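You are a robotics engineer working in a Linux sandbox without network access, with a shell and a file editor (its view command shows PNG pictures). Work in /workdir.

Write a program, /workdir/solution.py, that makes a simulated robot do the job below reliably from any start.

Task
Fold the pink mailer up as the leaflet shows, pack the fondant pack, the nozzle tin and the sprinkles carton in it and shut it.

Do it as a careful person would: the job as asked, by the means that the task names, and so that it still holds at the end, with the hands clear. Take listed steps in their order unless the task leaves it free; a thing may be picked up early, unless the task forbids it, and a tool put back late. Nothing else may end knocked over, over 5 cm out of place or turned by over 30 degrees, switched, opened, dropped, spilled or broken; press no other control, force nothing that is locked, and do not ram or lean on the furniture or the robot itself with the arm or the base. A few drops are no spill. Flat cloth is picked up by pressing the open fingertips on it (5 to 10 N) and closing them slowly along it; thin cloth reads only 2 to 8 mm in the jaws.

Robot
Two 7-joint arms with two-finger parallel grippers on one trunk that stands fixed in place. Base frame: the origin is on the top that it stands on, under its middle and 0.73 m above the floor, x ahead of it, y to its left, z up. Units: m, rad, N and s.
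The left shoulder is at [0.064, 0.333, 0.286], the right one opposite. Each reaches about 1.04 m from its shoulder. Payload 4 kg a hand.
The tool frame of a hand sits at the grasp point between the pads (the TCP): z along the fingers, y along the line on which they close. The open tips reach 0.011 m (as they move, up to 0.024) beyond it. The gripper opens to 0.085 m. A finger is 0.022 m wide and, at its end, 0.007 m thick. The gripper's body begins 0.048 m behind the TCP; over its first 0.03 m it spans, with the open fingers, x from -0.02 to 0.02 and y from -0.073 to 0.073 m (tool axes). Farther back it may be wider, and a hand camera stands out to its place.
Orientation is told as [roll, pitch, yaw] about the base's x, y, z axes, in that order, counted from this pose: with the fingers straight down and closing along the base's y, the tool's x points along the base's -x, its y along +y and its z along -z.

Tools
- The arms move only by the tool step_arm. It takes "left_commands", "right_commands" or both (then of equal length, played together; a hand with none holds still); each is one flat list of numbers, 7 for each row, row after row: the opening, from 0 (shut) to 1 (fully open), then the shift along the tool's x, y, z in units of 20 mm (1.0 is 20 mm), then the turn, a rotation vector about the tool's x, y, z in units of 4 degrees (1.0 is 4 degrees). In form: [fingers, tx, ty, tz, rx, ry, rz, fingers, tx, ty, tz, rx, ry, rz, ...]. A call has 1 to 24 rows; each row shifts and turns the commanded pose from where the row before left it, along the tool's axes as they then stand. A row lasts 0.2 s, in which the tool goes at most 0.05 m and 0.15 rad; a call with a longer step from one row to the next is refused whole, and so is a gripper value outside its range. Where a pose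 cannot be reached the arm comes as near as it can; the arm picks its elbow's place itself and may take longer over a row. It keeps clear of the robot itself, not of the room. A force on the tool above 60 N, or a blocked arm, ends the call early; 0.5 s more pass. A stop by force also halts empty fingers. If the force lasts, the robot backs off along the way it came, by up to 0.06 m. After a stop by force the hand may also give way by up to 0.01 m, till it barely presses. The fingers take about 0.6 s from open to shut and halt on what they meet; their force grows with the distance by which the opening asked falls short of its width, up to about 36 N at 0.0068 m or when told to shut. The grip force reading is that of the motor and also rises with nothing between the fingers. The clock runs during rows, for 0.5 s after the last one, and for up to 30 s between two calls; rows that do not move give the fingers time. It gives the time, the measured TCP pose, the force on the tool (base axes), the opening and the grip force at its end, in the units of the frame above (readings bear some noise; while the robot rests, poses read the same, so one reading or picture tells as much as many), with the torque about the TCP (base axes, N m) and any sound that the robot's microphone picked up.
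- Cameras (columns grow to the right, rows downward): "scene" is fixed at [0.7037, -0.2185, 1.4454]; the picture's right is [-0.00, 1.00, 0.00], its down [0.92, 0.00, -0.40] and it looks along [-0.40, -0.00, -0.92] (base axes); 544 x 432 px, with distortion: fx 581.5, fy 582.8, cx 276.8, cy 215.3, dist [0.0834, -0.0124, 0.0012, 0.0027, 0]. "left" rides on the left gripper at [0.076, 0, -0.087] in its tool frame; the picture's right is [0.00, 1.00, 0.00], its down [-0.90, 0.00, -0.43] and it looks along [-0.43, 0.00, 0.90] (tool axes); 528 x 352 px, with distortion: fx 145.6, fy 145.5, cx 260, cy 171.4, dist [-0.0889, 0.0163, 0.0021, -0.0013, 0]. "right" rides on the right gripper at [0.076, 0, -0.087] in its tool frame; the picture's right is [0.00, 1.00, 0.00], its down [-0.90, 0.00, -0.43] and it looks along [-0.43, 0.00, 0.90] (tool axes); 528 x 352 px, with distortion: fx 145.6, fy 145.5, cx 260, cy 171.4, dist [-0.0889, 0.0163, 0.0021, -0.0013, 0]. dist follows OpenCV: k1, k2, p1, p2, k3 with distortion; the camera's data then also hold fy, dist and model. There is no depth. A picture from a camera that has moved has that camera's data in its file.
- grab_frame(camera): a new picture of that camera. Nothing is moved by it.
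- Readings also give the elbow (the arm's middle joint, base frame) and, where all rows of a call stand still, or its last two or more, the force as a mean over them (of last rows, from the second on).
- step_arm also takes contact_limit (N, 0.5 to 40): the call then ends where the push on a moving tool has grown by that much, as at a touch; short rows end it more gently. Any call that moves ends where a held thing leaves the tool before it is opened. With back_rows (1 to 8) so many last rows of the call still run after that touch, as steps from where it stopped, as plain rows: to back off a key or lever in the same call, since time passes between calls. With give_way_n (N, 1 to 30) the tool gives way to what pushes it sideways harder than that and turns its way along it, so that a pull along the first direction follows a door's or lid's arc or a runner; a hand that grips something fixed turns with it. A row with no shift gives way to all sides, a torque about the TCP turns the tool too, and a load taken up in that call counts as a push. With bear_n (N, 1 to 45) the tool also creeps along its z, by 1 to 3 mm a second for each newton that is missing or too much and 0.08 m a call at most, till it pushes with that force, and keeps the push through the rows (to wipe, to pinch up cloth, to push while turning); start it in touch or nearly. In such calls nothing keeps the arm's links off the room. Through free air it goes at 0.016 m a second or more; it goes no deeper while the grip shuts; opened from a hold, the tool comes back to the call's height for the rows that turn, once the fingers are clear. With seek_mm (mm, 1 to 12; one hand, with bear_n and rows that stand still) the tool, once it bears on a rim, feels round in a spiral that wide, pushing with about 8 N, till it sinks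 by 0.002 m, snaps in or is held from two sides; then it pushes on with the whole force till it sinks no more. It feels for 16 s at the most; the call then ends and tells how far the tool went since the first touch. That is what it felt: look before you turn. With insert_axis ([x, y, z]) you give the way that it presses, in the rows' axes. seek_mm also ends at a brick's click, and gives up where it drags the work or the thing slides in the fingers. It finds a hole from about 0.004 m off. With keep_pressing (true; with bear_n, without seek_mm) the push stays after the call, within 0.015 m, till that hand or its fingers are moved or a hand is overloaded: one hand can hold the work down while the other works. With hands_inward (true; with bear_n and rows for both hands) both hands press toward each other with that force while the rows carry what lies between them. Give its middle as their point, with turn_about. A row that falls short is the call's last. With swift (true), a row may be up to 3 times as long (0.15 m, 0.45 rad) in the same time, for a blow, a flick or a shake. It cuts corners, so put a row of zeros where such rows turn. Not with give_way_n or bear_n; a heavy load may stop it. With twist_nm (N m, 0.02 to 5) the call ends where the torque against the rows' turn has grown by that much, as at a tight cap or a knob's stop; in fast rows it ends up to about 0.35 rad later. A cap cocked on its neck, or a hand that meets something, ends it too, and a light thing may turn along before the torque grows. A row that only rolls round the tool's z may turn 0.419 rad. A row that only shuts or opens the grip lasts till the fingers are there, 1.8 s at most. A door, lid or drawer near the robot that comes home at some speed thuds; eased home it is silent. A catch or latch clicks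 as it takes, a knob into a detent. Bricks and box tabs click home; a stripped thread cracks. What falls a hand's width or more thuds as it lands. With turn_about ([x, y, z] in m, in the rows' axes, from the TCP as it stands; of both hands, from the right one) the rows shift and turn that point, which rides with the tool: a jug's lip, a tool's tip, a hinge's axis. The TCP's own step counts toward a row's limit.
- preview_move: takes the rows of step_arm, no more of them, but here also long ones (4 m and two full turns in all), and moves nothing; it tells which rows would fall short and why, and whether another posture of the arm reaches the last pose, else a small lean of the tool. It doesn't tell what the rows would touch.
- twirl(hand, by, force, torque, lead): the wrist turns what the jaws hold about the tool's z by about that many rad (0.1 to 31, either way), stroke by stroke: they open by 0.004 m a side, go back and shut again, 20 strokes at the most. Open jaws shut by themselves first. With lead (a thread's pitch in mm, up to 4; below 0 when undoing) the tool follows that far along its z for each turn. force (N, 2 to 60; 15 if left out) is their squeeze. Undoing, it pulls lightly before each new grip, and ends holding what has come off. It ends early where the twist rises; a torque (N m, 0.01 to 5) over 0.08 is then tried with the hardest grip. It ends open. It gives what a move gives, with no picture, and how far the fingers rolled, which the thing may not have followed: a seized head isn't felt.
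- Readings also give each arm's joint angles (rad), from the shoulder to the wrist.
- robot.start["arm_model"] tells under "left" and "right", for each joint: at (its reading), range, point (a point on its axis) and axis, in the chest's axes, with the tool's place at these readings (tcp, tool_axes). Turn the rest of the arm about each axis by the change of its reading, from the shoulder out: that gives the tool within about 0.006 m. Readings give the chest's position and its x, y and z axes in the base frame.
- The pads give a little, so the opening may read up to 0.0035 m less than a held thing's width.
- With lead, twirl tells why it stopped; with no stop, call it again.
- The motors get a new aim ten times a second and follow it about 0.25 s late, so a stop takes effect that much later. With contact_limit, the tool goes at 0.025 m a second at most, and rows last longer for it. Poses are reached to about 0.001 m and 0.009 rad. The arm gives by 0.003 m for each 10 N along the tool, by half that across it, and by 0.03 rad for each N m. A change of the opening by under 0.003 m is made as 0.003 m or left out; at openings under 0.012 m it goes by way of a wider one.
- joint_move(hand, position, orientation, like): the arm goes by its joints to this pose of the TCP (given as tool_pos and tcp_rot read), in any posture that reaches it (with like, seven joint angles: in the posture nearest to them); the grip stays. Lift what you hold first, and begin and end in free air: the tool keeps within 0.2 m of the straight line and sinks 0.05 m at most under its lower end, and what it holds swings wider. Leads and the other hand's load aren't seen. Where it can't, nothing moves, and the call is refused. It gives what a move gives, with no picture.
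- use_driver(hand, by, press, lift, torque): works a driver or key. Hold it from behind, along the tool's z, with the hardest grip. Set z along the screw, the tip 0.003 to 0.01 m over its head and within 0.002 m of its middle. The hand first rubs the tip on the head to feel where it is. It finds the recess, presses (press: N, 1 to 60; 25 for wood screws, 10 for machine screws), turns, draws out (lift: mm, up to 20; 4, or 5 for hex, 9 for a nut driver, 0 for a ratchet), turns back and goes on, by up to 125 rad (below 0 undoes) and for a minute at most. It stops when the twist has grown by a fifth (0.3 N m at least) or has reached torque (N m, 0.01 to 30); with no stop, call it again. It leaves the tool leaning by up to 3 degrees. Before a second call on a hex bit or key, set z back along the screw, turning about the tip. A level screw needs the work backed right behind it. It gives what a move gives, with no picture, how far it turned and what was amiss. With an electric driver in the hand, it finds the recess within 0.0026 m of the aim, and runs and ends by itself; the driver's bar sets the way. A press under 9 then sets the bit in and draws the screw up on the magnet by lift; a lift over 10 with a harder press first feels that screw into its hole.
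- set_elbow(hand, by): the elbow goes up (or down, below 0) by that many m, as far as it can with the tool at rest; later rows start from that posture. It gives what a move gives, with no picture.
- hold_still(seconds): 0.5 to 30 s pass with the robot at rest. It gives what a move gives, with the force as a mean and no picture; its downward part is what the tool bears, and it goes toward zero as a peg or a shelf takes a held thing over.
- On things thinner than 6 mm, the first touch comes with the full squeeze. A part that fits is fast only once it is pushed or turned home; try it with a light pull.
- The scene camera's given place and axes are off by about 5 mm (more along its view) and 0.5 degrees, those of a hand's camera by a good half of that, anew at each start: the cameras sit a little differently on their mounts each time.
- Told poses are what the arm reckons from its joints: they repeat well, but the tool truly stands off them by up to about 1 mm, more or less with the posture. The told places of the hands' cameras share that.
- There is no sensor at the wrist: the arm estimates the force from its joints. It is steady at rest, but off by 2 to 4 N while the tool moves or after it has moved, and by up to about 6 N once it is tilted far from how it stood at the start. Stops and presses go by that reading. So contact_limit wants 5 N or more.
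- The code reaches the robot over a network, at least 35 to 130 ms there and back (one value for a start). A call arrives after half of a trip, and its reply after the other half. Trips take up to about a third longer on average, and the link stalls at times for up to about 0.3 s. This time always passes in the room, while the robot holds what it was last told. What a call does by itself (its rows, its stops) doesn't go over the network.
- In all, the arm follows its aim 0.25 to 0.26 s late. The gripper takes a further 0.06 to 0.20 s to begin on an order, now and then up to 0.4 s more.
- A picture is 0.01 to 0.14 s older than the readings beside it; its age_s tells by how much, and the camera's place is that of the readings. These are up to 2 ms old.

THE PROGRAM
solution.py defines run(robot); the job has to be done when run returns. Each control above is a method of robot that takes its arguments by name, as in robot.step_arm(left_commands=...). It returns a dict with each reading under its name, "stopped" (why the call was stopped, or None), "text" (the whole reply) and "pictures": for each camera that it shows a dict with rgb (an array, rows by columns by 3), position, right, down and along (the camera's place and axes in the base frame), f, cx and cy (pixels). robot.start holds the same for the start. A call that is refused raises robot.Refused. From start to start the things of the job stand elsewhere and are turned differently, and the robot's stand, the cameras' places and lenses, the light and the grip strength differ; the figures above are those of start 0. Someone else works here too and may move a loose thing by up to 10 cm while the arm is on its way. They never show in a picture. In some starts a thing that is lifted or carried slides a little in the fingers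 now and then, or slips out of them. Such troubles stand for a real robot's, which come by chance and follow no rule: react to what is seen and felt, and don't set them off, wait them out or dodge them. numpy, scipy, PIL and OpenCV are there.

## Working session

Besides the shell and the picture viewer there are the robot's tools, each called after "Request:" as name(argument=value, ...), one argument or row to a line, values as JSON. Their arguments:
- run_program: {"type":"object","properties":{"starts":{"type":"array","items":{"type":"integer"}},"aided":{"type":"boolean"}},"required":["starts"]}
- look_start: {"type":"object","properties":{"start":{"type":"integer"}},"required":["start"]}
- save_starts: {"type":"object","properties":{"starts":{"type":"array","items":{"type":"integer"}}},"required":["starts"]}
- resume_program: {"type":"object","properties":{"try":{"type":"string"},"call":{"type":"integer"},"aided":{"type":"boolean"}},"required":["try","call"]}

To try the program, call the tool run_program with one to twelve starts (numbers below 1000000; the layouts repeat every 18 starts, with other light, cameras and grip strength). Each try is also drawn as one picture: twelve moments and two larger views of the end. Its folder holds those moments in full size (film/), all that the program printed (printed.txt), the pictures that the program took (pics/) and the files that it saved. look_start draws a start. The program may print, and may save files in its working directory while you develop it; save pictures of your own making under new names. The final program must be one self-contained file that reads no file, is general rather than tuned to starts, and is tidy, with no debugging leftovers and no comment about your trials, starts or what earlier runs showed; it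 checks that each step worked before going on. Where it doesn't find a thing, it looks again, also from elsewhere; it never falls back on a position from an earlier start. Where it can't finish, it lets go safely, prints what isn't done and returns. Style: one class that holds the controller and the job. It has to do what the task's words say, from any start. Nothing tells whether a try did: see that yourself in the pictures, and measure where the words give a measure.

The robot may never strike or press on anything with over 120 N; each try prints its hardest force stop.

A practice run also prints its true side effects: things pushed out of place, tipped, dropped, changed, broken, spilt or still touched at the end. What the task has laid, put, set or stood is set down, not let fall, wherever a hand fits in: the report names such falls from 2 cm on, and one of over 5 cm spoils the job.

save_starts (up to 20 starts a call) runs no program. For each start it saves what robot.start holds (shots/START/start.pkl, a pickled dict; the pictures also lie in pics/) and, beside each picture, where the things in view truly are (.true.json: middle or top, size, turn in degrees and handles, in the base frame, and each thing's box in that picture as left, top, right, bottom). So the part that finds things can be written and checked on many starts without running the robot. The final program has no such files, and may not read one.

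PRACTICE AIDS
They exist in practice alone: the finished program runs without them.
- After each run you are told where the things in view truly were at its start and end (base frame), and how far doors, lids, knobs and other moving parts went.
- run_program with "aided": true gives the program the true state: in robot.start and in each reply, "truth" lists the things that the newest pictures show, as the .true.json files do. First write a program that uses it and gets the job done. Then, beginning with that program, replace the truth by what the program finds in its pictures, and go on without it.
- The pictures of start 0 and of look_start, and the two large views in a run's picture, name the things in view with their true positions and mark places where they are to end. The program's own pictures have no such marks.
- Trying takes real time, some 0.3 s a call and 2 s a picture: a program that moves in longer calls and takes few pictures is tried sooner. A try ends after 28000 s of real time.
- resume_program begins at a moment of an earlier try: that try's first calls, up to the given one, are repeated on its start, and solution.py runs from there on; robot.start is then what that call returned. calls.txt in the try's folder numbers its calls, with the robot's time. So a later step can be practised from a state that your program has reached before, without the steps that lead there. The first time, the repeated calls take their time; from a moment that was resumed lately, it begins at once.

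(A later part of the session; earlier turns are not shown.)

```bash
cd /workdir && cat src/d_pack.py src/f_shut.py src/g_run.py
```

```text
    # ---- Looking round ----

    def survey(self):
        """Finds the blank and the things. Views from several sides also give the errors of the cameras' mounts."""
        views = [self.view(camera, picture) for camera, picture in self.robot.start['pictures'].items()]
        self.grip(dict.fromkeys(HANDS, 85))
        for x, y, z, camera, lean in ((330, 230, 220, -90, 0), (300, 190, 200, 0, 15), (290, 120, 150, 90, 0)):
            self.travel({hand: aim((x, y * side, z), camera * side, (lean, 0)) for hand, side in FLANK.items()}, WORLD)
            views += self.photo(*HANDS)
        self.rest()
        views += self.photo(*CAMERAS)
        self.belief.update(x=250, y=0)
        self.search(views, 330, np.arange(-180, 180, 6))
        mounts = {(camera, part): (0, spread * (1.7 if camera == 'scene' else 1)) for camera in CAMERAS
                  for part, spread in zip((*range(6), 'blur'), (2, 2, 2.5, .2, .2, .2, .3))}
        self.fit(views, 20, mounts)
        if self.misfit(views[-3:]) > .1:
            raise RuntimeError('the flat mailer is not found')
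        self.overview = views
        self.room = 450 if self.over_table([(x, y, 0) for x in (440, 480) for y in (-200, 0, 200)]) else 700
        for name in ITEMS:
            self.find(name, views)

    def over_table(self, points):
        return all(sum(self.sample(view, view.ground, np.array(points) * (1, 1, 0)) for view in self.overview) > 0)

    def find(self, name, views):
        """Finds a thing in views; where they do not show it, the hands look from further places."""
        stations = [(hand, aim((x, y * side, 220), camera * side, (lean, 0)))
                    for x, y, camera, lean in ((280, 130, 20, 15), (270, 500, 30, 15), (330, 300, -60, 0))
                    for hand, side in FLANK.items()]
        thing = self.spot(name, views)
        while not thing and stations:
            hand, pose = stations.pop(0)
            self.travel({hand: pose}, WORLD)
            views = views + self.photo(hand, 'scene')
            thing = self.spot(name, views)
            self.rest(hand)
        if not thing:
            raise RuntimeError(f'the {name} is not found')
        self.things[name] = thing

    # ---- Carrying the things ----

    @staticmethod
    def block(pose, size, along=True):
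        """Balls that fill a thing; its length lies along the pose's x, or else along its y."""
        offsets = np.outer(np.linspace(-.5, .5, 3) * (size[0] - size[1] + 6), X if along else Y) + size[2] / 2 * Z
        return np.column_stack([carry(pose, offsets), [size[1] / 2 + 1] * 3])

    def standing(self):
        """Balls that fill the trunk and the raised panels of the mailer."""
        card = self.card()
        card = card[card[:, 2] > 12]
        return np.vstack([TRUNK, np.column_stack([card, [5] * len(card)])])

    def others(self, name):
        """Balls that fill the other things on the table."""
        return np.vstack([np.zeros((0, 4))] + [self.block(thing.pose, thing.size) for key, thing in self.things.items()
                                               if key != name and key not in self.packed])

    def free(self, hand, pose, gap, obstacles):
        """Whether an arm can hold a pose, its wrist bent down, with its hand clear of obstacles, table and room."""
        balls, arm = hand_balls(pose, gap), (pose @ WRIST)[:3] - SHOULDER[hand]
        reach = np.linalg.norm(arm)
        if not NEAREST_WRIST - 1 < reach < 690:
            return False
        forearm = np.arcsin(arm[2] / reach) - np.arccos((FOREARM ** 2 + reach ** 2 - UPPER_ARM ** 2) / (2 * FOREARM * reach))
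        bend = forearm - np.arctan2(pose[2, 2], pose[:2, 2] @ unit(arm[:2]))
        return (wrap(np.degrees(bend)) > 5 and (balls[6:, 2] - balls[6:, 3]).min() > 6 and clearance(balls, obstacles) > 3
                and (balls[:, 0] - balls[:, 3]).min() > -125 and (balls[:, 0] + balls[:, 3]).max() < self.room)

    def strain(self, hand, pose, gap, obstacles):
        """How awkward a pose is for an arm; infinite where it is not to be had."""
        roll, _, bearing = self.posture(hand, pose)
        twist = abs(wrap(roll - bearing))
        if twist > 152 or not self.free(hand, pose, gap, obstacles):
            return np.inf
        return max(0, twist - 120) / 2 + max(0, np.linalg.norm((pose @ WRIST)[:3] - SHOULDER[hand]) - 480) / 4

    def grasps(self, name, pose, hands=HANDS, turns=(0, 90, 180, 270), leans=range(-40, 49, 8)):
        """Ways to take a thing that lies in a pose: the hand leans along the faces that it squeezes."""
        size = self.things[name].size
        for hand in hands:
            obstacles = np.vstack([self.standing(), self.others(name), hand_balls(self.target[HANDS[hand == 'left']], 85)])
            for angle, lean in itertools.product(turns, leans):
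                width = size[angle % 180 == 0]
                hold = aim((0, 0, 5 + 11 * abs(sin(lean))), 0, (lean, 0), width)
                gap = min(85, width + 26)
                strain = self.strain(hand, pose @ turn(Z, angle) @ hold, gap, obstacles)
                if strain < np.inf:
                    cost = strain + abs(lean - 8) / 2 + 30 * (angle % 180 > 0) + 25 * (FLANK[hand] * pose[1, 3] < -40)
                    yield SimpleNamespace(hand=hand, angle=angle, hold=hold, width=width, gap=gap, obstacles=obstacles,
                                          cost=cost)

    def packing_grasps(self, name, pose, hands=HANDS):
        """Grasps that lean away from the standing lid once the thing is in the mailer."""
        return self.grasps(name, pose, hands, (0, 180), (8, 16, 24, 30))

    def way(self, grasp, start, goal, size=None):
        """Poses on to a goal, straight or by a detour in front of the trunk, that keep the hand and its load clear."""
        hand, gap = grasp.hand, grasp.width if size else grasp.gap
        behind = start if start is not None and start[0, 3] < goal[0, 3] else goal
        for detour in (0, 140):
            via = frame((detour, 0, 0)) @ behind
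            leg = [frame((share * detour, 0, 0)) @ behind for share in (0, .5, 1)] if detour else []
            poses = leg[1:] + self.route(hand, goal, via) if behind is start else self.route(hand, via, start) + leg[1::-1]
            loads = [self.block(pose @ np.linalg.inv(grasp.hold), size, grasp.angle % 180 == 0)
                     for pose in poses] if size else []
            if (all(self.free(hand, pose, gap, grasp.obstacles) for pose in poses)
                    and all(clearance(load, self.standing()) > 0 for load in loads)):
                return poses
        return None

    def choose(self, name, grasps, destinations):
        """The cheapest grasp that the arm can follow unhindered to one of its destinations, with the ways there.

        A destination is a list of poses that the thing passes.
        """
        thing = self.things[name]
        for grasp in sorted(grasps, key=lambda grasp: grasp.cost)[:24]:
            hand, take = grasp.hand, thing.pose @ turn(Z, grasp.angle) @ grasp.hold
            grasp.there = self.way(grasp, None, up(drawn_back(take, 20), 35))
            if not grasp.there or not self.reaches(hand, grasp.there + [take]):
                continue
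            for stations in destinations(grasp)[:8]:
                first, *rest = (station @ grasp.hold for station in stations)
                grasp.onward = self.way(grasp, up(take, CARRY_HEIGHT), first, thing.size)
                if (grasp.onward and all(self.free(hand, pose, grasp.width, grasp.obstacles) for pose in rest)
                        and self.reaches(hand, grasp.there[1::2] + [take] + grasp.onward + rest)):
                    return grasp
        return None

    def reaches(self, hand, poses):
        rows = self.rows(self.target[hand], [(pose, 60) for pose in poses])
        try:
            return 'fall short' not in self.robot.preview_move(**{hand + '_commands': rows})['text']
        except self.robot.Refused:
            return False

    def pick_up(self, name, grasp):
        """Takes a thing, with looks at it on the way down and a light touch at the end."""
        hand, thing = grasp.hand, self.things[name]
        self.grip({hand: grasp.gap})
        self.move(hand, *grasp.there, base=WORLD, speed=240, spin=42)
        for height in (thing.size[2] - 8, 0):
            seen = self.fit_thing(name, self.photo(hand), thing.pose[:2, 3], thing.size)
            change = np.linalg.inv(thing.pose) @ seen.pose if seen else frame((100, 0, 0))
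            angle = wrap(2 * heading(change[:, 0])) / 2
            if np.linalg.norm(change[:2, 3]) > 10 or abs(angle) > 15:
                raise RuntimeError(f'the {name} is not where it was')
            thing.pose = thing.pose @ on_table(*change[:2, 3] / 2, angle / 3)
            take = thing.pose @ turn(Z, grasp.angle) @ grasp.hold
            if height:
                self.move(hand, up(drawn_back(take, 12), height), base=WORLD)
        self.touched.add(name)
        if not self.move(hand, take, base=WORLD, speed=25, contact_limit=7):
            raise RuntimeError(f'a finger came down on the {name}')
        self.grip({hand: 0})
        if abs(self.opening(hand) - grasp.width) > 7:
            self.grip({hand: grasp.gap})
            raise RuntimeError(f'the fingers did not close on the {name}')
        self.held = (name, grasp)
        self.lift(hand, CARRY_HEIGHT)

    def take_along(self, poses):
        name, grasp = self.held
        self.move(grasp.hand, *poses, base=WORLD, speed=160)
        if self.opening(grasp.hand) < grasp.width - 9:
            raise RuntimeError(f'the {name} has slipped out')

    def set_down(self, level):
        """Lowers the held thing till it stands, at the level or earlier, lets go and returns its pose."""
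        name, grasp = self.held
        hand = grasp.hand
        load = lambda: self.target[hand] @ np.linalg.inv(grasp.hold)
        self.move(hand, up(self.target[hand], min(0, level + 14 - load()[2, 3])), base=WORLD, speed=90)
        self.move(hand, up(self.target[hand], level - .5 - load()[2, 3]), base=WORLD, speed=25, contact_limit=8)
        pose, self.held = load(), None
        self.grip({hand: grasp.width + 9})
        self.move(hand, up(drawn_back(self.target[hand], 25), 30), base=WORLD, speed=100)
        return pose

    def let_down(self):
        """Ends a carry that went wrong."""
        name, grasp = self.held
        if self.opening(grasp.hand) > grasp.width - 9:
            self.target[grasp.hand] = self.measured(grasp.hand)
            self.move(grasp.hand, up(self.target[grasp.hand], 8 - self.target[grasp.hand][2, 3]), base=WORLD,
                      speed=25, contact_limit=8)
        self.held = None
        self.grip({grasp.hand: grasp.width + 9})

    def refind(self, name):
        self.find(name, self.photo(*CAMERAS))

    def park(self, name, keep_clear):
        """Moves a thing to a free place on the table from which it can be packed."""
        thing, others, places = self.things[name], self.others(name), {hand: [] for hand in HANDS}
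        for hand, x, y, yaw in itertools.product(HANDS, (220, 255, 290, 335), range(280, 440, 25), range(0, 180, 30)):
            if x > 300 and hand == 'left':
                continue
            pose = on_table(x, y * FLANK[hand], yaw)
            balls = self.block(pose, thing.size)
            if (clearance(balls, keep_clear) > 8 and clearance(balls, others) > 28
                    and self.over_table(carry(pose, list(itertools.product((-48, 48), (-32, 32), [0]))))):
                cost = min((grasp.cost for grasp in self.packing_grasps(name, pose, [hand])), default=80)
                places[hand].append((cost + y / 12, pose))

        def destinations(grasp):
            stations = [(cost, pose @ turn(Z, grasp.angle + flip)) for cost, pose in places[grasp.hand] for flip in (0, 180)]
            stations = [(cost + self.strain(grasp.hand, pose @ grasp.hold, grasp.width + 9, grasp.obstacles), pose)
                        for cost, pose in stations]
            return [[up(pose, CARRY_HEIGHT)] for cost, pose in sorted(stations, key=lambda item: item[0]) if cost < np.inf]

        grasp = self.choose(name, self.grasps(name, thing.pose), destinations)
        if not grasp:
            raise RuntimeError(f'there is no way to move the {name}')
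        self.pick_up(name, grasp)
        self.take_along(grasp.onward)
        pose = self.set_down(0)
        thing.pose = on_table(*pose[:2, 3], heading(pose[:, 0]) - grasp.angle)
        self.rest(grasp.hand)

    def swept(self):
        """Balls that cover the table where the mailer is going to slide, first flat and then with its lid raised."""
        sites = [self.site, *((*place, self.site[2]) for place in self.drag_track()), *PLACES.values()]
        rim, points = self.edge_points[::4, 1:4], []
        for start, goal in zip(sites, sites[1:]):
            if goal is PLACES['raised']:
                rim = rim[(np.abs(rim[:, :2]) < (165, 70)).all(axis=1)]
            points += [carry(on_table(*site), rim) for site in (start, *glide(start, goal, 12))]
        points = np.unique(np.rint(np.vstack(points) / 8), axis=0) * 8
        return np.column_stack([points + 12 * Z, [18] * len(points)])

    def clear_table(self):
        """Moves the things that lie in the blank's way."""
        zone = self.swept()
        for name in sorted(ITEMS, key=lambda name: -self.things[name].pose[0, 3]):
            def make_way(again):
                if again:
                    self.refind(name)
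                thing = self.things[name]
                handy = any(grasp.cost < 9 for grasp in self.packing_grasps(name, thing.pose))
                if not handy or clearance(self.block(thing.pose, thing.size), zone) < 0:
                    self.park(name, zone)
            self.attempt(f'moving the {name} aside', make_way)

    def pack(self, name, again):
        self.look(CAMERAS)
        self.place('packing')
        if not (again and self.inside(name, 'left')):
            if len(self.packed) == 2:
                self.spread('left')
            if again:
                self.rest()
                self.refind(name)
            self.put_in(name)
        self.packed.append(name)
        self.rest()

    def put_in(self, name):
        """Sets a thing down in its place in the mailer, lengthwise from front to back."""
        slot = lambda: self.box @ up(on_table(ITEMS[name][2], 4, -90), 74)
        gate = lambda hand, height: self.box @ up(on_table(190 * FLANK[hand], -10, -90), height)
        for _ in range(3):
            grasp = self.choose(name, self.packing_grasps(name, self.things[name].pose),
                                lambda grasp: [[gate(grasp.hand, CARRY_HEIGHT), gate(grasp.hand, 74), slot()]])
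            if grasp:
                break
            self.park(name, np.column_stack([self.card() * (1, 1, 0), [70] * len(self.face_points)]))
        else:
            raise RuntimeError(f'there is no way to pack the {name}')
        hand = grasp.hand
        self.pick_up(name, grasp)
        self.take_along(grasp.onward)
        self.look()
        self.take_along([gate(hand, 74) @ grasp.hold, slot() @ grasp.hold])
        height = self.set_down(3)[2, 3]
        self.lift(hand, 45)
        if height > 14 or not self.inside(name, hand):
            raise RuntimeError(f'the {name} does not lie in the mailer')

    def inside(self, name, hand):
        """Whether a look from above shows a thing within the mailer's walls."""
        self.travel({hand: aim((ITEMS[name][2], 20, 110), -90, (0, -12), 50)})
        view, = self.photo(hand)
        grid = carry(self.box, list(itertools.product(range(-92, 93, 4), range(-52, 53, 4), [26])))
        return 16 * (self.sample(view, view.colours[name], grid) > .5).sum() > 500

    def spread(self, hand):
        """Opens the fingers between the first two things to make room for the third."""
        between = lambda z: aim((0, 4, z), -90, (0, -8))
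        self.grip({hand: 0})
        self.approach({hand: between(100)})
        self.move(hand, between(35))
        self.move(hand, between(8), speed=25, contact_limit=8)
        for gap in (30, 44, 58, 20):
            self.grip({hand: gap})
        self.move(hand, between(100))
        self.rest(hand)

    # ---- Shutting ----

    @staticmethod
    def on_lid(tilt, off=0., along=75, u=0):
        """Open fingertips on the lid's outer face."""
        return aim(carry(lid_frame(tilt), (u, 1.5 + off, along)), 90, (0, -12), 70, x=-11)

    @staticmethod
    def at_tuck(tilt, bend, along=30, off=0., u=68):
        """A level hand that reaches in from the right, with its fingers flat to the bent tuck flap."""
        flap = lid_frame(tilt) @ frame((0, 0, 109.7)) @ turn(X, bend)
        return flap @ frame((-u - 24, off, along)) @ turn(Y, 90)

    @staticmethod
    def beside(side):
        return aim((side * 150, -40, 200), 90 - 90 * side, (0, -8))

    def lower_lid(self):
        """Folds both wings in and tips the lid till they are between the walls, then sets its crease."""
        def wing(side, fold, tilt):
            return (lid_frame(tilt) @ turn(Z, -side * fold, np.array([side * 92., 0, 0]))
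                    @ aim((side * 124, 0, 67), 90 - 90 * side, (-side * 3, 0)))

        def both(poses):
            return {self.hand(side): poses(side) for side in SIDES}

        def leave(side):
            hand, pose = self.hand(side), drawn_back(wing(side, 94, 40), 36)
            self.grip({hand: 40})
            self.move(hand, pose, frame((side * 55, 0, 0)) @ pose, self.beside(side))

        if self.belief['lid'] > 42:
            return
        self.place('packing')
        start, folds = max(2, self.belief['lid']), {side: self.belief['wing', side] for side in SIDES}
        self.grip(dict.fromkeys(HANDS, 36))
        self.approach(both(lambda side: drawn_back(wing(side, folds[side], start), 55)))
        self.play(both(lambda side: [wing(side, folds[side], start)]))
        self.pinch(*HANDS)
        self.play(both(lambda side: [wing(side, fold, start) for fold in np.linspace(folds[side], 94, 9)[1:]]))
        stations = list(zip(glide(self.site, PLACES['shutting'], 6), np.linspace(start, 40, 7)[1:]))
        self.play(both(lambda side: [on_table(*site) @ wing(side, 94, tilt) for site, tilt in stations]), base=WORLD,
                  spin=18)
        self.belief.update(zip(SITE, PLACES['shutting']))
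        self.expect({'back': 91.3}, 1)
        self.expect({'lid': 40, ('wing', 1): 87, ('wing', -1): 87})
        on = lambda tilt, off=0: self.on_lid(tilt, off, u=25)
        leave(1)
        self.grip({'left': 70})
        self.travel({'left': up(on(40, 10), 70)})
        self.raise_elbow('left')
        self.move('left', on(40, 10))
        self.move('left', on(40), speed=50)
        leave(-1)
        self.move('left', on(50), on(62), on(70), on(78), speed=80)
        self.wait(3)
        self.move('left', on(68), on(58), on(50), speed=60)
        self.move('left', on(46, 15), up(on(46, 15), 40))
        self.confirm('lid', 55, 42)

    def tuck_in(self):
        """Creases the tuck flap, pushes it in behind the front wall and presses the lid down."""
        tilt, start = self.belief['lid'], min(self.belief['tuck'], 60)
        pinch = lambda bend, u=68: self.at_tuck(tilt, bend, u=u)
        face = lambda lid, bend, off=0, u=68: self.at_tuck(lid, bend, 18, 8.5 + off, u)
        stop = lambda off, z: aim((-30, 56.5 + off + .268 * (59 - z), z), 90, (0, -15), 70, x=-11)
        if tilt > 82 and self.belief['tuck'] > 72:
            return
        self.grip({'left': 70, 'right': 50})
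        self.travel({'right': self.beside(-1), 'left': stop(25, 165)})
        self.swing('right', self.box @ pinch(0, 160), TUCKING_JOINTS)
        self.move('left', stop(25, 135), stop(14, 44))
        self.move('left', stop(0, 44), speed=60)
        self.move('right', pinch(start, 125), pinch(start))
        self.pinch('right')
        self.move('right', *map(pinch, np.linspace(start, 90, 8)))
        self.wait(3)
        self.move('right', pinch(70), pinch(50))
        self.grip({'right': 40})
        self.move('right', pinch(50, 102), face(tilt, 48, 16, 102))
        self.grip({'right': 0})
        self.move('right', face(tilt, 48, 16))
        self.move('right', *(face(tilt, bend) for bend in (56, 68, 82, 98, 116)), speed=80)
        self.move('right', face(60, 116), face(66, 114), face(71, 108), face(72, 98), speed=60)
        self.move('right', face(70, 90, 6), face(70, 90, 6, 150))
        top = lambda angle, off=0: self.on_lid(angle, off, 85)
        self.move('left', stop(14, 44), stop(40, 125), top(62, 15))
        self.move('left', top(70), top(80), top(91), speed=80)
        self.wait(4)
        self.move('left', top(84), speed=15)
        self.lift('left', 100)
        self.move('right', pinch(20, 180), spin=42)
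        self.swing('right', self.box @ self.beside(-1), RESTING_JOINTS)
        self.rest()
        self.expect({'tuck': 89}, 1)
        self.confirm('lid', 89, 82)
        self.confirm('tuck', 89, 72)

    # ---- The job ----

    def attempt(self, what, step, hands=HANDS, tries=7):
        """Runs a step. After a mishap these hands withdraw and the step begins again."""
        for count in range(tries):
            try:
                if count:
                    self.withdraw(hands)
                return step(count > 0)
            except (RuntimeError, self.robot.Refused) as trouble:
                print(f'Trouble while {what}: {trouble}.')
        raise RuntimeError(f'{what} keeps failing')

    def steps(self):
        def folding(folds, action, *arguments):
            def step(again):
                if again:
                    self.review(folds)
                action(*arguments)
            return step

        return [('looking for the mailer and the things', lambda again: self.survey()),
                ('clearing the table', lambda again: self.clear_table()),
                ('folding the front wall', folding(['front'], self.fold_front)),
                *(('creasing the ears and inner wall of an end', folding([], self.crease_side, side)) for side in SIDES),
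                ('locking the first end', folding(['back', ('outer', 1)], self.first_end)),
                ('locking the second end', folding([('outer', -1)], self.second_end)),
                *((f'packing the {name}', lambda again, name=name: self.pack(name, again)) for name in ITEMS),
                ('lowering the lid', folding(['lid', ('wing', 1), ('wing', -1)], self.lower_lid)),
                ('tucking the lid in', folding(['lid', 'tuck'], self.tuck_in))]

    def run(self):
        steps = self.steps()
        try:
            while steps:
                self.attempt(*steps[0])
                steps.pop(0)
            print('The mailer is folded, packed and shut.')
        except RuntimeError as trouble:
            print(f'Stopped: {trouble}. Not done: ' + '; '.join(what for what, _ in steps) + '.')
            try:
                self.withdraw()
            except (RuntimeError, self.robot.Refused) as trouble:
                print(f'The hands are open but could not move aside: {trouble}.')


def run(robot):
    MailerJob(robot).run()
```

```bash
cd /workdir && cat dev/tail.py; cat dev/mk.py; cat dev/lg.sh; cat dev/mid.py; ls runs | tail -30
```

```text
import pickle, time, sys, zlib, base64, copy
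np.set_printoptions(precision=1, suppress=True, linewidth=220)
TRUE = {'front': 'front wall', 'back': 'back wall', 'lid': 'lid', 'tuck': 'tuck flap'}
for k, s in ((1, 'right'), (-1, 'left')):
    TRUE.update({(a, k): f'{s} {b}' for a, b in (('front ear', 'front ear'), ('back ear', 'back ear'), ('outer', 'outer wall'), ('rim', 'wall top'), ('inner', 'inner wall'), ('wing', 'lid wing'))})
short = lambda n: n if isinstance(n, str) else ''.join(w[:2] for w in n[0].split()) + '+-'[n[1] < 0]
STATE = None; UNTIL = None; WATCH = (); SILL = False
def log(*a):
    with open('log.txt', 'a') as f: print(*a, file=f)
_print = print
def print(*a, **k):
    _print(*a, **k)
    if not k and str(a[0]).startswith(('Trouble', 'Stopped', 'The ')): log('TROUBLE' if str(a[0]).startswith('Trouble') else 'SAY', *a)
def where():
    f = sys._getframe(1); out = []
    while f:
        n = f.f_code.co_name
        if n not in ('send', 'play', 'move', 'note', 'where', 'attempt', 'step', 'run', '<lambda>', '<listcomp>', 'call', 'report'): out.append(f'{n}:{f.f_lineno}' if len(out) == 0 else n)
        if n == 'attempt': break
        f = f.f_back
    return '<'.join(out[:3])
class Count:
    def __init__(s, robot): s.robot = robot; s.start = robot.start; s.Refused = robot.Refused; s.n = 0
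    def __getattr__(s, name):
        def call(**k):
            s.n += 1; return getattr(s.robot, name)(**k)
        return call
class Dev(MailerJob):
    keep = True; said = {}; quiet = False
    def __init__(s, robot):
        s.T = {}; s.fresh = set(); s.dump = []; s.shots = 0; s.sill = {}; super().__init__(Count(robot))
    def note(s, rep):
        for t in rep.get('truth') or []: s.T[t['name']] = t; s.fresh.add(t['name'])
        ex = [l for l in rep.get('text', '').split('\n') if l and not l.startswith(('left_', 'right_', 'chest', 'time', 'left joints', 'right joints', 'stops so far'))]
        r = super().note(rep)
        if s.quiet: return r
        if not rep.get('pictures') and hasattr(s, 'belief'):
            out = f"   c{s.robot.n} t{rep.get('time', 0):.0f} {where().rsplit('<', 1)[0]}"
            for h in HANDS:
                P = s.measured(h); key = (tuple(P[:3, 3].round()), round(s.opening(h)))
                if s.said.get(h) != key or abs(np.array(s.last[h + '_ft_force'])).max() > 6:
                    out += f" |{h[0].upper()} {carry(np.linalg.inv(s.box), P[:3, 3] + tip_reach(min(85, s.opening(h))) * P[:3, 2]).round().astype(int)} g{s.opening(h):.0f} F{np.round(s.box[:3, :3].T @ s.last[h + '_ft_force']).astype(int)}"
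                s.said[h] = key
                E = 1000 * np.array(s.last[h + '_elbow']); W = (P @ WRIST)[:3]
                A = np.array([(*p, 50) for a, b in ((SHOULDER[h], E), (E, W), (W, W + 200 * P[:3, 2])) for p in np.linspace(a, b, 8)]); A = np.vstack([A, hand_balls(P, 40)])
                c = (np.hypot(np.maximum(467 - A[:, 0], 0), np.maximum(np.abs(A[:, 2] - 382) - 28, 0)) - A[:, 3]).min(); q = np.degrees(s.last[h + '_joint angles'])
                if c < 20 and SILL or abs(q[6]) > 165: out += f" SILL{h[0]}{c:.0f} q{q.round().astype(int)}"
            if any(w in where() for w in WATCH) and s.T and not where().startswith('grip'):
                s.fresh = set()
                for c in CAMERAS:
                    if c == 'scene' or s.target[c][2, 3] < 140:
                        for t in s.robot.grab_frame(camera=c).get('truth') or []: s.T[t['name']] = t; s.fresh.add(t['name'])
                if 'pink mailer' in s.fresh: out += f" floor{carry(np.linalg.inv(s.box), 1000 * np.array(s.T['pink mailer']['centre'])).round().astype(int)}"
                for n, k in TRUE.items():
                    if 'pink mailer ' + k in s.fresh:
                        t = s.T['pink mailer ' + k]['now']
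                        if abs(t - s.said.get(('w', n), 0)) > 1: out += f' {short(n)}={t:.0f}'; s.said['w', n] = t
            log(out, (str(ex)[:230] if ex else '').replace('; the commanded pose is now the measured one', '').replace('stopped in ', ''))
        return r
    def view(s, camera, picture):
        v = super().view(camera, picture); s.shots += 1; v.n = s.shots
        if s.keep:
            pickle.dump(dict(camera=camera, picture={**picture, 'rgb': cv2.imencode('.png', np.asarray(picture['rgb'], np.uint8))[1]}, last={k: x for k, x in s.last.items() if k not in ('pictures', 'truth')}, T=s.T, belief=s.belief, expected=s.expected, white=s.white, things=s.things), open(f'view{s.shots:03d}.pkl', 'wb'))
        return v
    def true_pose(s):
        m = s.T['pink mailer']; a = m['yaw']
        for n, k, o in (('front wall', -1, 0), ('back wall', 1, 0), ('left outer wall', 1, -90), ('right outer wall', -1, -90)):
            t = s.T.get('pink mailer ' + n)
            if t and 'pink mailer ' + n in s.fresh: b = heading(k * np.array(t['axis'])) + o; a = a + np.clip(wrap(b - a), -.5, .5) if abs(wrap(b - a)) < 3 else b; break
        return np.array([1000 * m['centre'][0], 1000 * m['centre'][1], a])
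    def report(s, tag):
        b = s.site; out = f"{tag} t{s.last['time']:.0f} v{s.shots} at{b}"
        if s.T and 'pink mailer' in s.T:
            e = b - s.true_pose(); e[2] = wrap(e[2]); out += f" err{e}{'' if 'pink mailer' in s.fresh else 'OLD'}"
        for n, k in TRUE.items():
            if 'pink mailer ' + k in s.fresh or not s.T:
                t = s.T['pink mailer ' + k]['now'] if s.T else np.nan; key = (round(np.nan_to_num(t) / 3), round(s.belief[n] / 3))
                if s.said.get(n, (0, 0)) != key: out += f" {short(n)}={t:.0f}/{s.belief[n]:.0f}"
                s.said[n] = key
        s.fresh = set(); log(out)
    def thing_errors(s, names=ITEMS):
        for n, t in s.things.items():
            if n in s.T and n in names:
                T = s.T[n]; log('  THING', n, (1000 * np.array(T['centre'])).round(), T['yaw'], 'err', np.array([*(t.pose[:2, 3] - 1000 * np.array(T['centre'][:2])), wrap(2 * (heading(t.pose[:, 0]) - T['yaw'])) / 2]), f'm{t.misfit:.2f}')
    def locate(s, views, *a, **k):
        t = time.process_time(); r = super().locate(views, *a, **k); s.quiet or s.report(f' LOOK {where()} {"".join(v.camera[0] for v in views)} d{r[0]:.1f} m{r[1]:.3f} cpu{time.process_time() - t:.1f}'); return r
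    def gauge(s, name, *a, **k):
        r = super().gauge(name, *a, **k); s.quiet or log(f' GAUGE {short(name)} {r:.0f}'); return r
    def survey(s):
        super().survey(); s.report('SURVEY'); s.thing_errors()
    def fit_thing(s, name, views, place, size):
        t = super().fit_thing(name, views, place, size)
        if not s.quiet and 'pick_up' in where():
            T = s.T.get(name); log(' FIT', name, t and (t.pose[:2, 3].round(1), round(heading(t.pose[:, 0])), round(t.misfit, 2)), T and ((1000 * np.array(T['centre'])).round(), T['yaw']))
        return t
    def pick_up(s, name, g, *a, **k):
        log(f' PICK {name} at {s.things[name].pose[:2, 3]} {g.hand} angle {g.angle} lean {np.degrees(np.arcsin(-g.hold[0, 2])):.0f} cost {g.cost:.0f} for {where()}'); super().pick_up(name, g, *a, **k)
    SKIP = ('robot', 'last', 'edge_points', 'face_points', 'T', 'fresh', 'dump', 'sill')
    def checkpoint(s, i):
        d = {k: v for k, v in s.__dict__.items() if k not in s.SKIP}
        d['overview'] = [SimpleNamespace(camera=v.camera, told=v.told, f=v.f, centre=v.centre, ground=v.ground.astype(np.int8)) for v in s.overview]
        pickle.dump((i, s.robot.n, d), open(f'state{i:02d}.pkl', 'wb'))
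    def steps(s):
        steps = super().steps(); first = 0
        if STATE:
            first, s.robot.n, d = pickle.loads(zlib.decompress(base64.b85decode(STATE))); s.__dict__.update(d)
        def wrapped(i, what, step):
            def call(again):
                if not again: s.checkpoint(i)
                log(f'STEP {i} {what} c{s.robot.n} t{s.last["time"]:.0f}' + ' AGAIN' * again); return step(again)
            return call
        return [(st[0], wrapped(i, *st[:2]), *st[2:]) for i, st in enumerate(steps)][first:UNTIL]
def run(robot):
    job = Dev(robot); job.run(); job.photo('scene'); job.report('END'); print('end', job.robot.n, job.last['time'])
def truth(s, tag='', names=None):
    s.fresh = set()
    for c in CAMERAS:
        for t in s.robot.grab_frame(camera=c).get('truth') or []: s.T[t['name']] = t; s.fresh.add(t['name'])
    B = np.linalg.inv(on_table(*s.true_pose())); out = f'{tag} true{s.true_pose()} z{s.T["pink mailer"]["centre"][2]}'
    for n, k in TRUE.items():
        t = s.T.get('pink mailer ' + k)
        if t and t['name'] in s.fresh and (names is None or short(n) in names): out += f' {short(n)}={t["now"]}{carry(B, 1000 * np.array(t["centre"])).round().astype(int)}'
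    log(out)
#!/usr/bin/env python3
# usage: mk.py [run step] [until=N] [extra.py]  -> builds solution.py with the dev tail
import sys, zlib, base64, pickle, subprocess
a=sys.argv[1:]; extra=[x for x in a if x.endswith('.py')]; until=[x for x in a if '=' in x]; a=[x for x in a if x not in extra+until]
subprocess.run(['/workdir/src/build.sh','dev/tail.py',*extra])
with open('/workdir/solution.py','a') as f:
    for x in until:
        k,v=x.split('='); f.write(f'{k.upper()} = {v.split(",") if k=="watch" else v}\n')
    if a:
        raw=open(f'/workdir/runs/{a[0]}/state{int(a[1]):02d}.pkl','rb').read(); print('resume at call',pickle.loads(raw)[1])
        f.write(f'STATE = {base64.b85encode(zlib.compress(raw,9))!r}\n')
#!/bin/bash
# lg.sh run [width]: compact log
sed 's/ SILL[lr][-0-9]* q\[[^]]*\]//g; s/<[a-z]*_end//; s/^   //; s/ t[0-9]* / /; s/locate:[0-9]*<look<//; s/cpu[0-9.]* //; s/  */ /g; s/\[ /[/g; s/the held thing left the tool/HTL/; s/out of reach, approached as far as the arm can/OOR/' /workdir/runs/$1/log.txt | cut -c1-${2:-170}
#!/usr/bin/env python3
# usage: mid.py run step view "gaps" "code" [mk args] : resume in mid-step with the belief stored in a view file
import sys, pickle, subprocess
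run, step, view, gaps, code, *rest = sys.argv[1:]
d = pickle.load(open(f'/workdir/runs/{run}/view{int(view):03d}.pkl', 'rb'))
open('/tmp/mid.py', 'w').write(f'''
BELIEF, EXPECTED = {({k: float(v) for k, v in d['belief'].items()})!r}, {({k: tuple(map(float, v)) for k, v in d['expected'].items()})!r}
def run(robot):
    s = Dev(robot); s.steps(); s.belief, s.expected = BELIEF, EXPECTED
    s.target = {{h: s.measured(h) for h in HANDS}}; s.gap = dict(zip(HANDS, {gaps}))
    try:
        {code}
    except RuntimeError as e: print('TROUBLE', e); log('TROUBLE', e)
    s.photo('scene'); s.report('END')
''')
subprocess.run(['/workdir/dev/mk.py', run, step, *rest, '/tmp/mid.py'])
062_start23
062_start24
062_start27
062_start7
063_start23
064_start23
065_start40
065_start42
065_start44
065_start47
065_start48
065_start51
065_start52
065_start53
066_start47
067_start47
068_start47
069_start47
070_start47
071_start47
072_start44
072_start55
072_start56
072_start57
072_start58
072_start59
072_start61
072_start63
072_start64
072_start67
```

```bash
cd /workdir && sed -i "s/'right joints', 'stops so far'))/'right joints', 'stops so far', 'hardest press'))/" dev/tail.py && grep -n "hardest press" dev/tail.py | head -2; grep -n -m3 "hardest press" runs/072_start64/log.txt | cut -c1-420; grep -n -m3 "hardest press" runs/072_start63/log.txt | cut -c1-420; ls runs/072_start64/film; cat runs/072_start64/printed.txt | head -20
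```

```text
36:        ex = [l for l in rep.get('text', '').split('\n') if l and not l.startswith(('left_', 'right_', 'chest', 'time', 'left joints', 'right joints', 'stops so far', 'hardest press'))]
262:   c288 t459 raise_outer:1241 |L [188  -6  33] g0 F[ 0 -1  0] |R [-106   18   21] g3 F[0 0 3] ['the left upper arm leant on something, up to 65 N', 'hardest press of base, trunk or arm so far: 63 N', 'row 3 (left hand): the arm was blocked (upper arm on something outside); the commanded pose is now the measured 
264:   c289 t460 grip:260 |L [188  -6  34] g30 F[ 0 -1  0] ['hardest press of base, trunk or arm so far: 63 N']
265:   c290 t462 withdraw:339 |L [193 -12  78] g30 F[ 1 -1  0] ['hardest press of base, trunk or arm so far: 63 N']
288:   c315 t477 raise_outer:1249 |L [185  -6  20] g0 F[ 0 -1  0] |R [-106   18   21] g3 F[0 2 1] ['the left upper arm leant on something, up to 55 N', 'hardest press of base, trunk or arm so far: 54 N', 'row 5 (left hand): the arm was blocked (upper arm on something outside); the commanded pose is now the measured 
290:   c316 t478 grip:260 |L [186  -6  21] g30 F[ 3 -1  1] |R [-107   18   21] g3 F[-2  4  1] ['hardest press of base, trunk or arm so far: 54 N']
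291:   c317 t479 withdraw:339 |L [191 -11  65] g30 F[ 1 -1  0] |R [-106   18   21] g3 F[0 3 1] ['hardest press of base, trunk or arm so far: 54 N']
00_0s.png
01_50s.png
02_129s.png
03_195s.png
04_269s.png
05_446s.png
06_501s.png
07_617s.png
08_717s.png
09_836s.png
10_1003s.png
11_1004s.png
Trouble while creasing the ears and inner wall of an end: the fold ('inner', 1) rests at -5 degrees.
Trouble while rolling a side wall in: stopped in row 3 (left hand): the arm was blocked (upper arm on something outside); the commanded pose is now the measured one.
Trouble while rolling a side wall in: stopped in row 3 (left hand): the arm was blocked (upper arm on something outside); the commanded pose is now the measured one.
Trouble while rolling a side wall in: stopped in row 3 (left hand): the arm was blocked (upper arm on something outside); the commanded pose is now the measured one.
Trouble while rolling a side wall in: stopped in row 3 (left hand): the arm was blocked (upper arm on something outside); the commanded pose is now the measured one.
Trouble while locking the first end: rolling a side wall in keeps failing.
The mailer is folded, packed and shut.
end 624 1001.0
```

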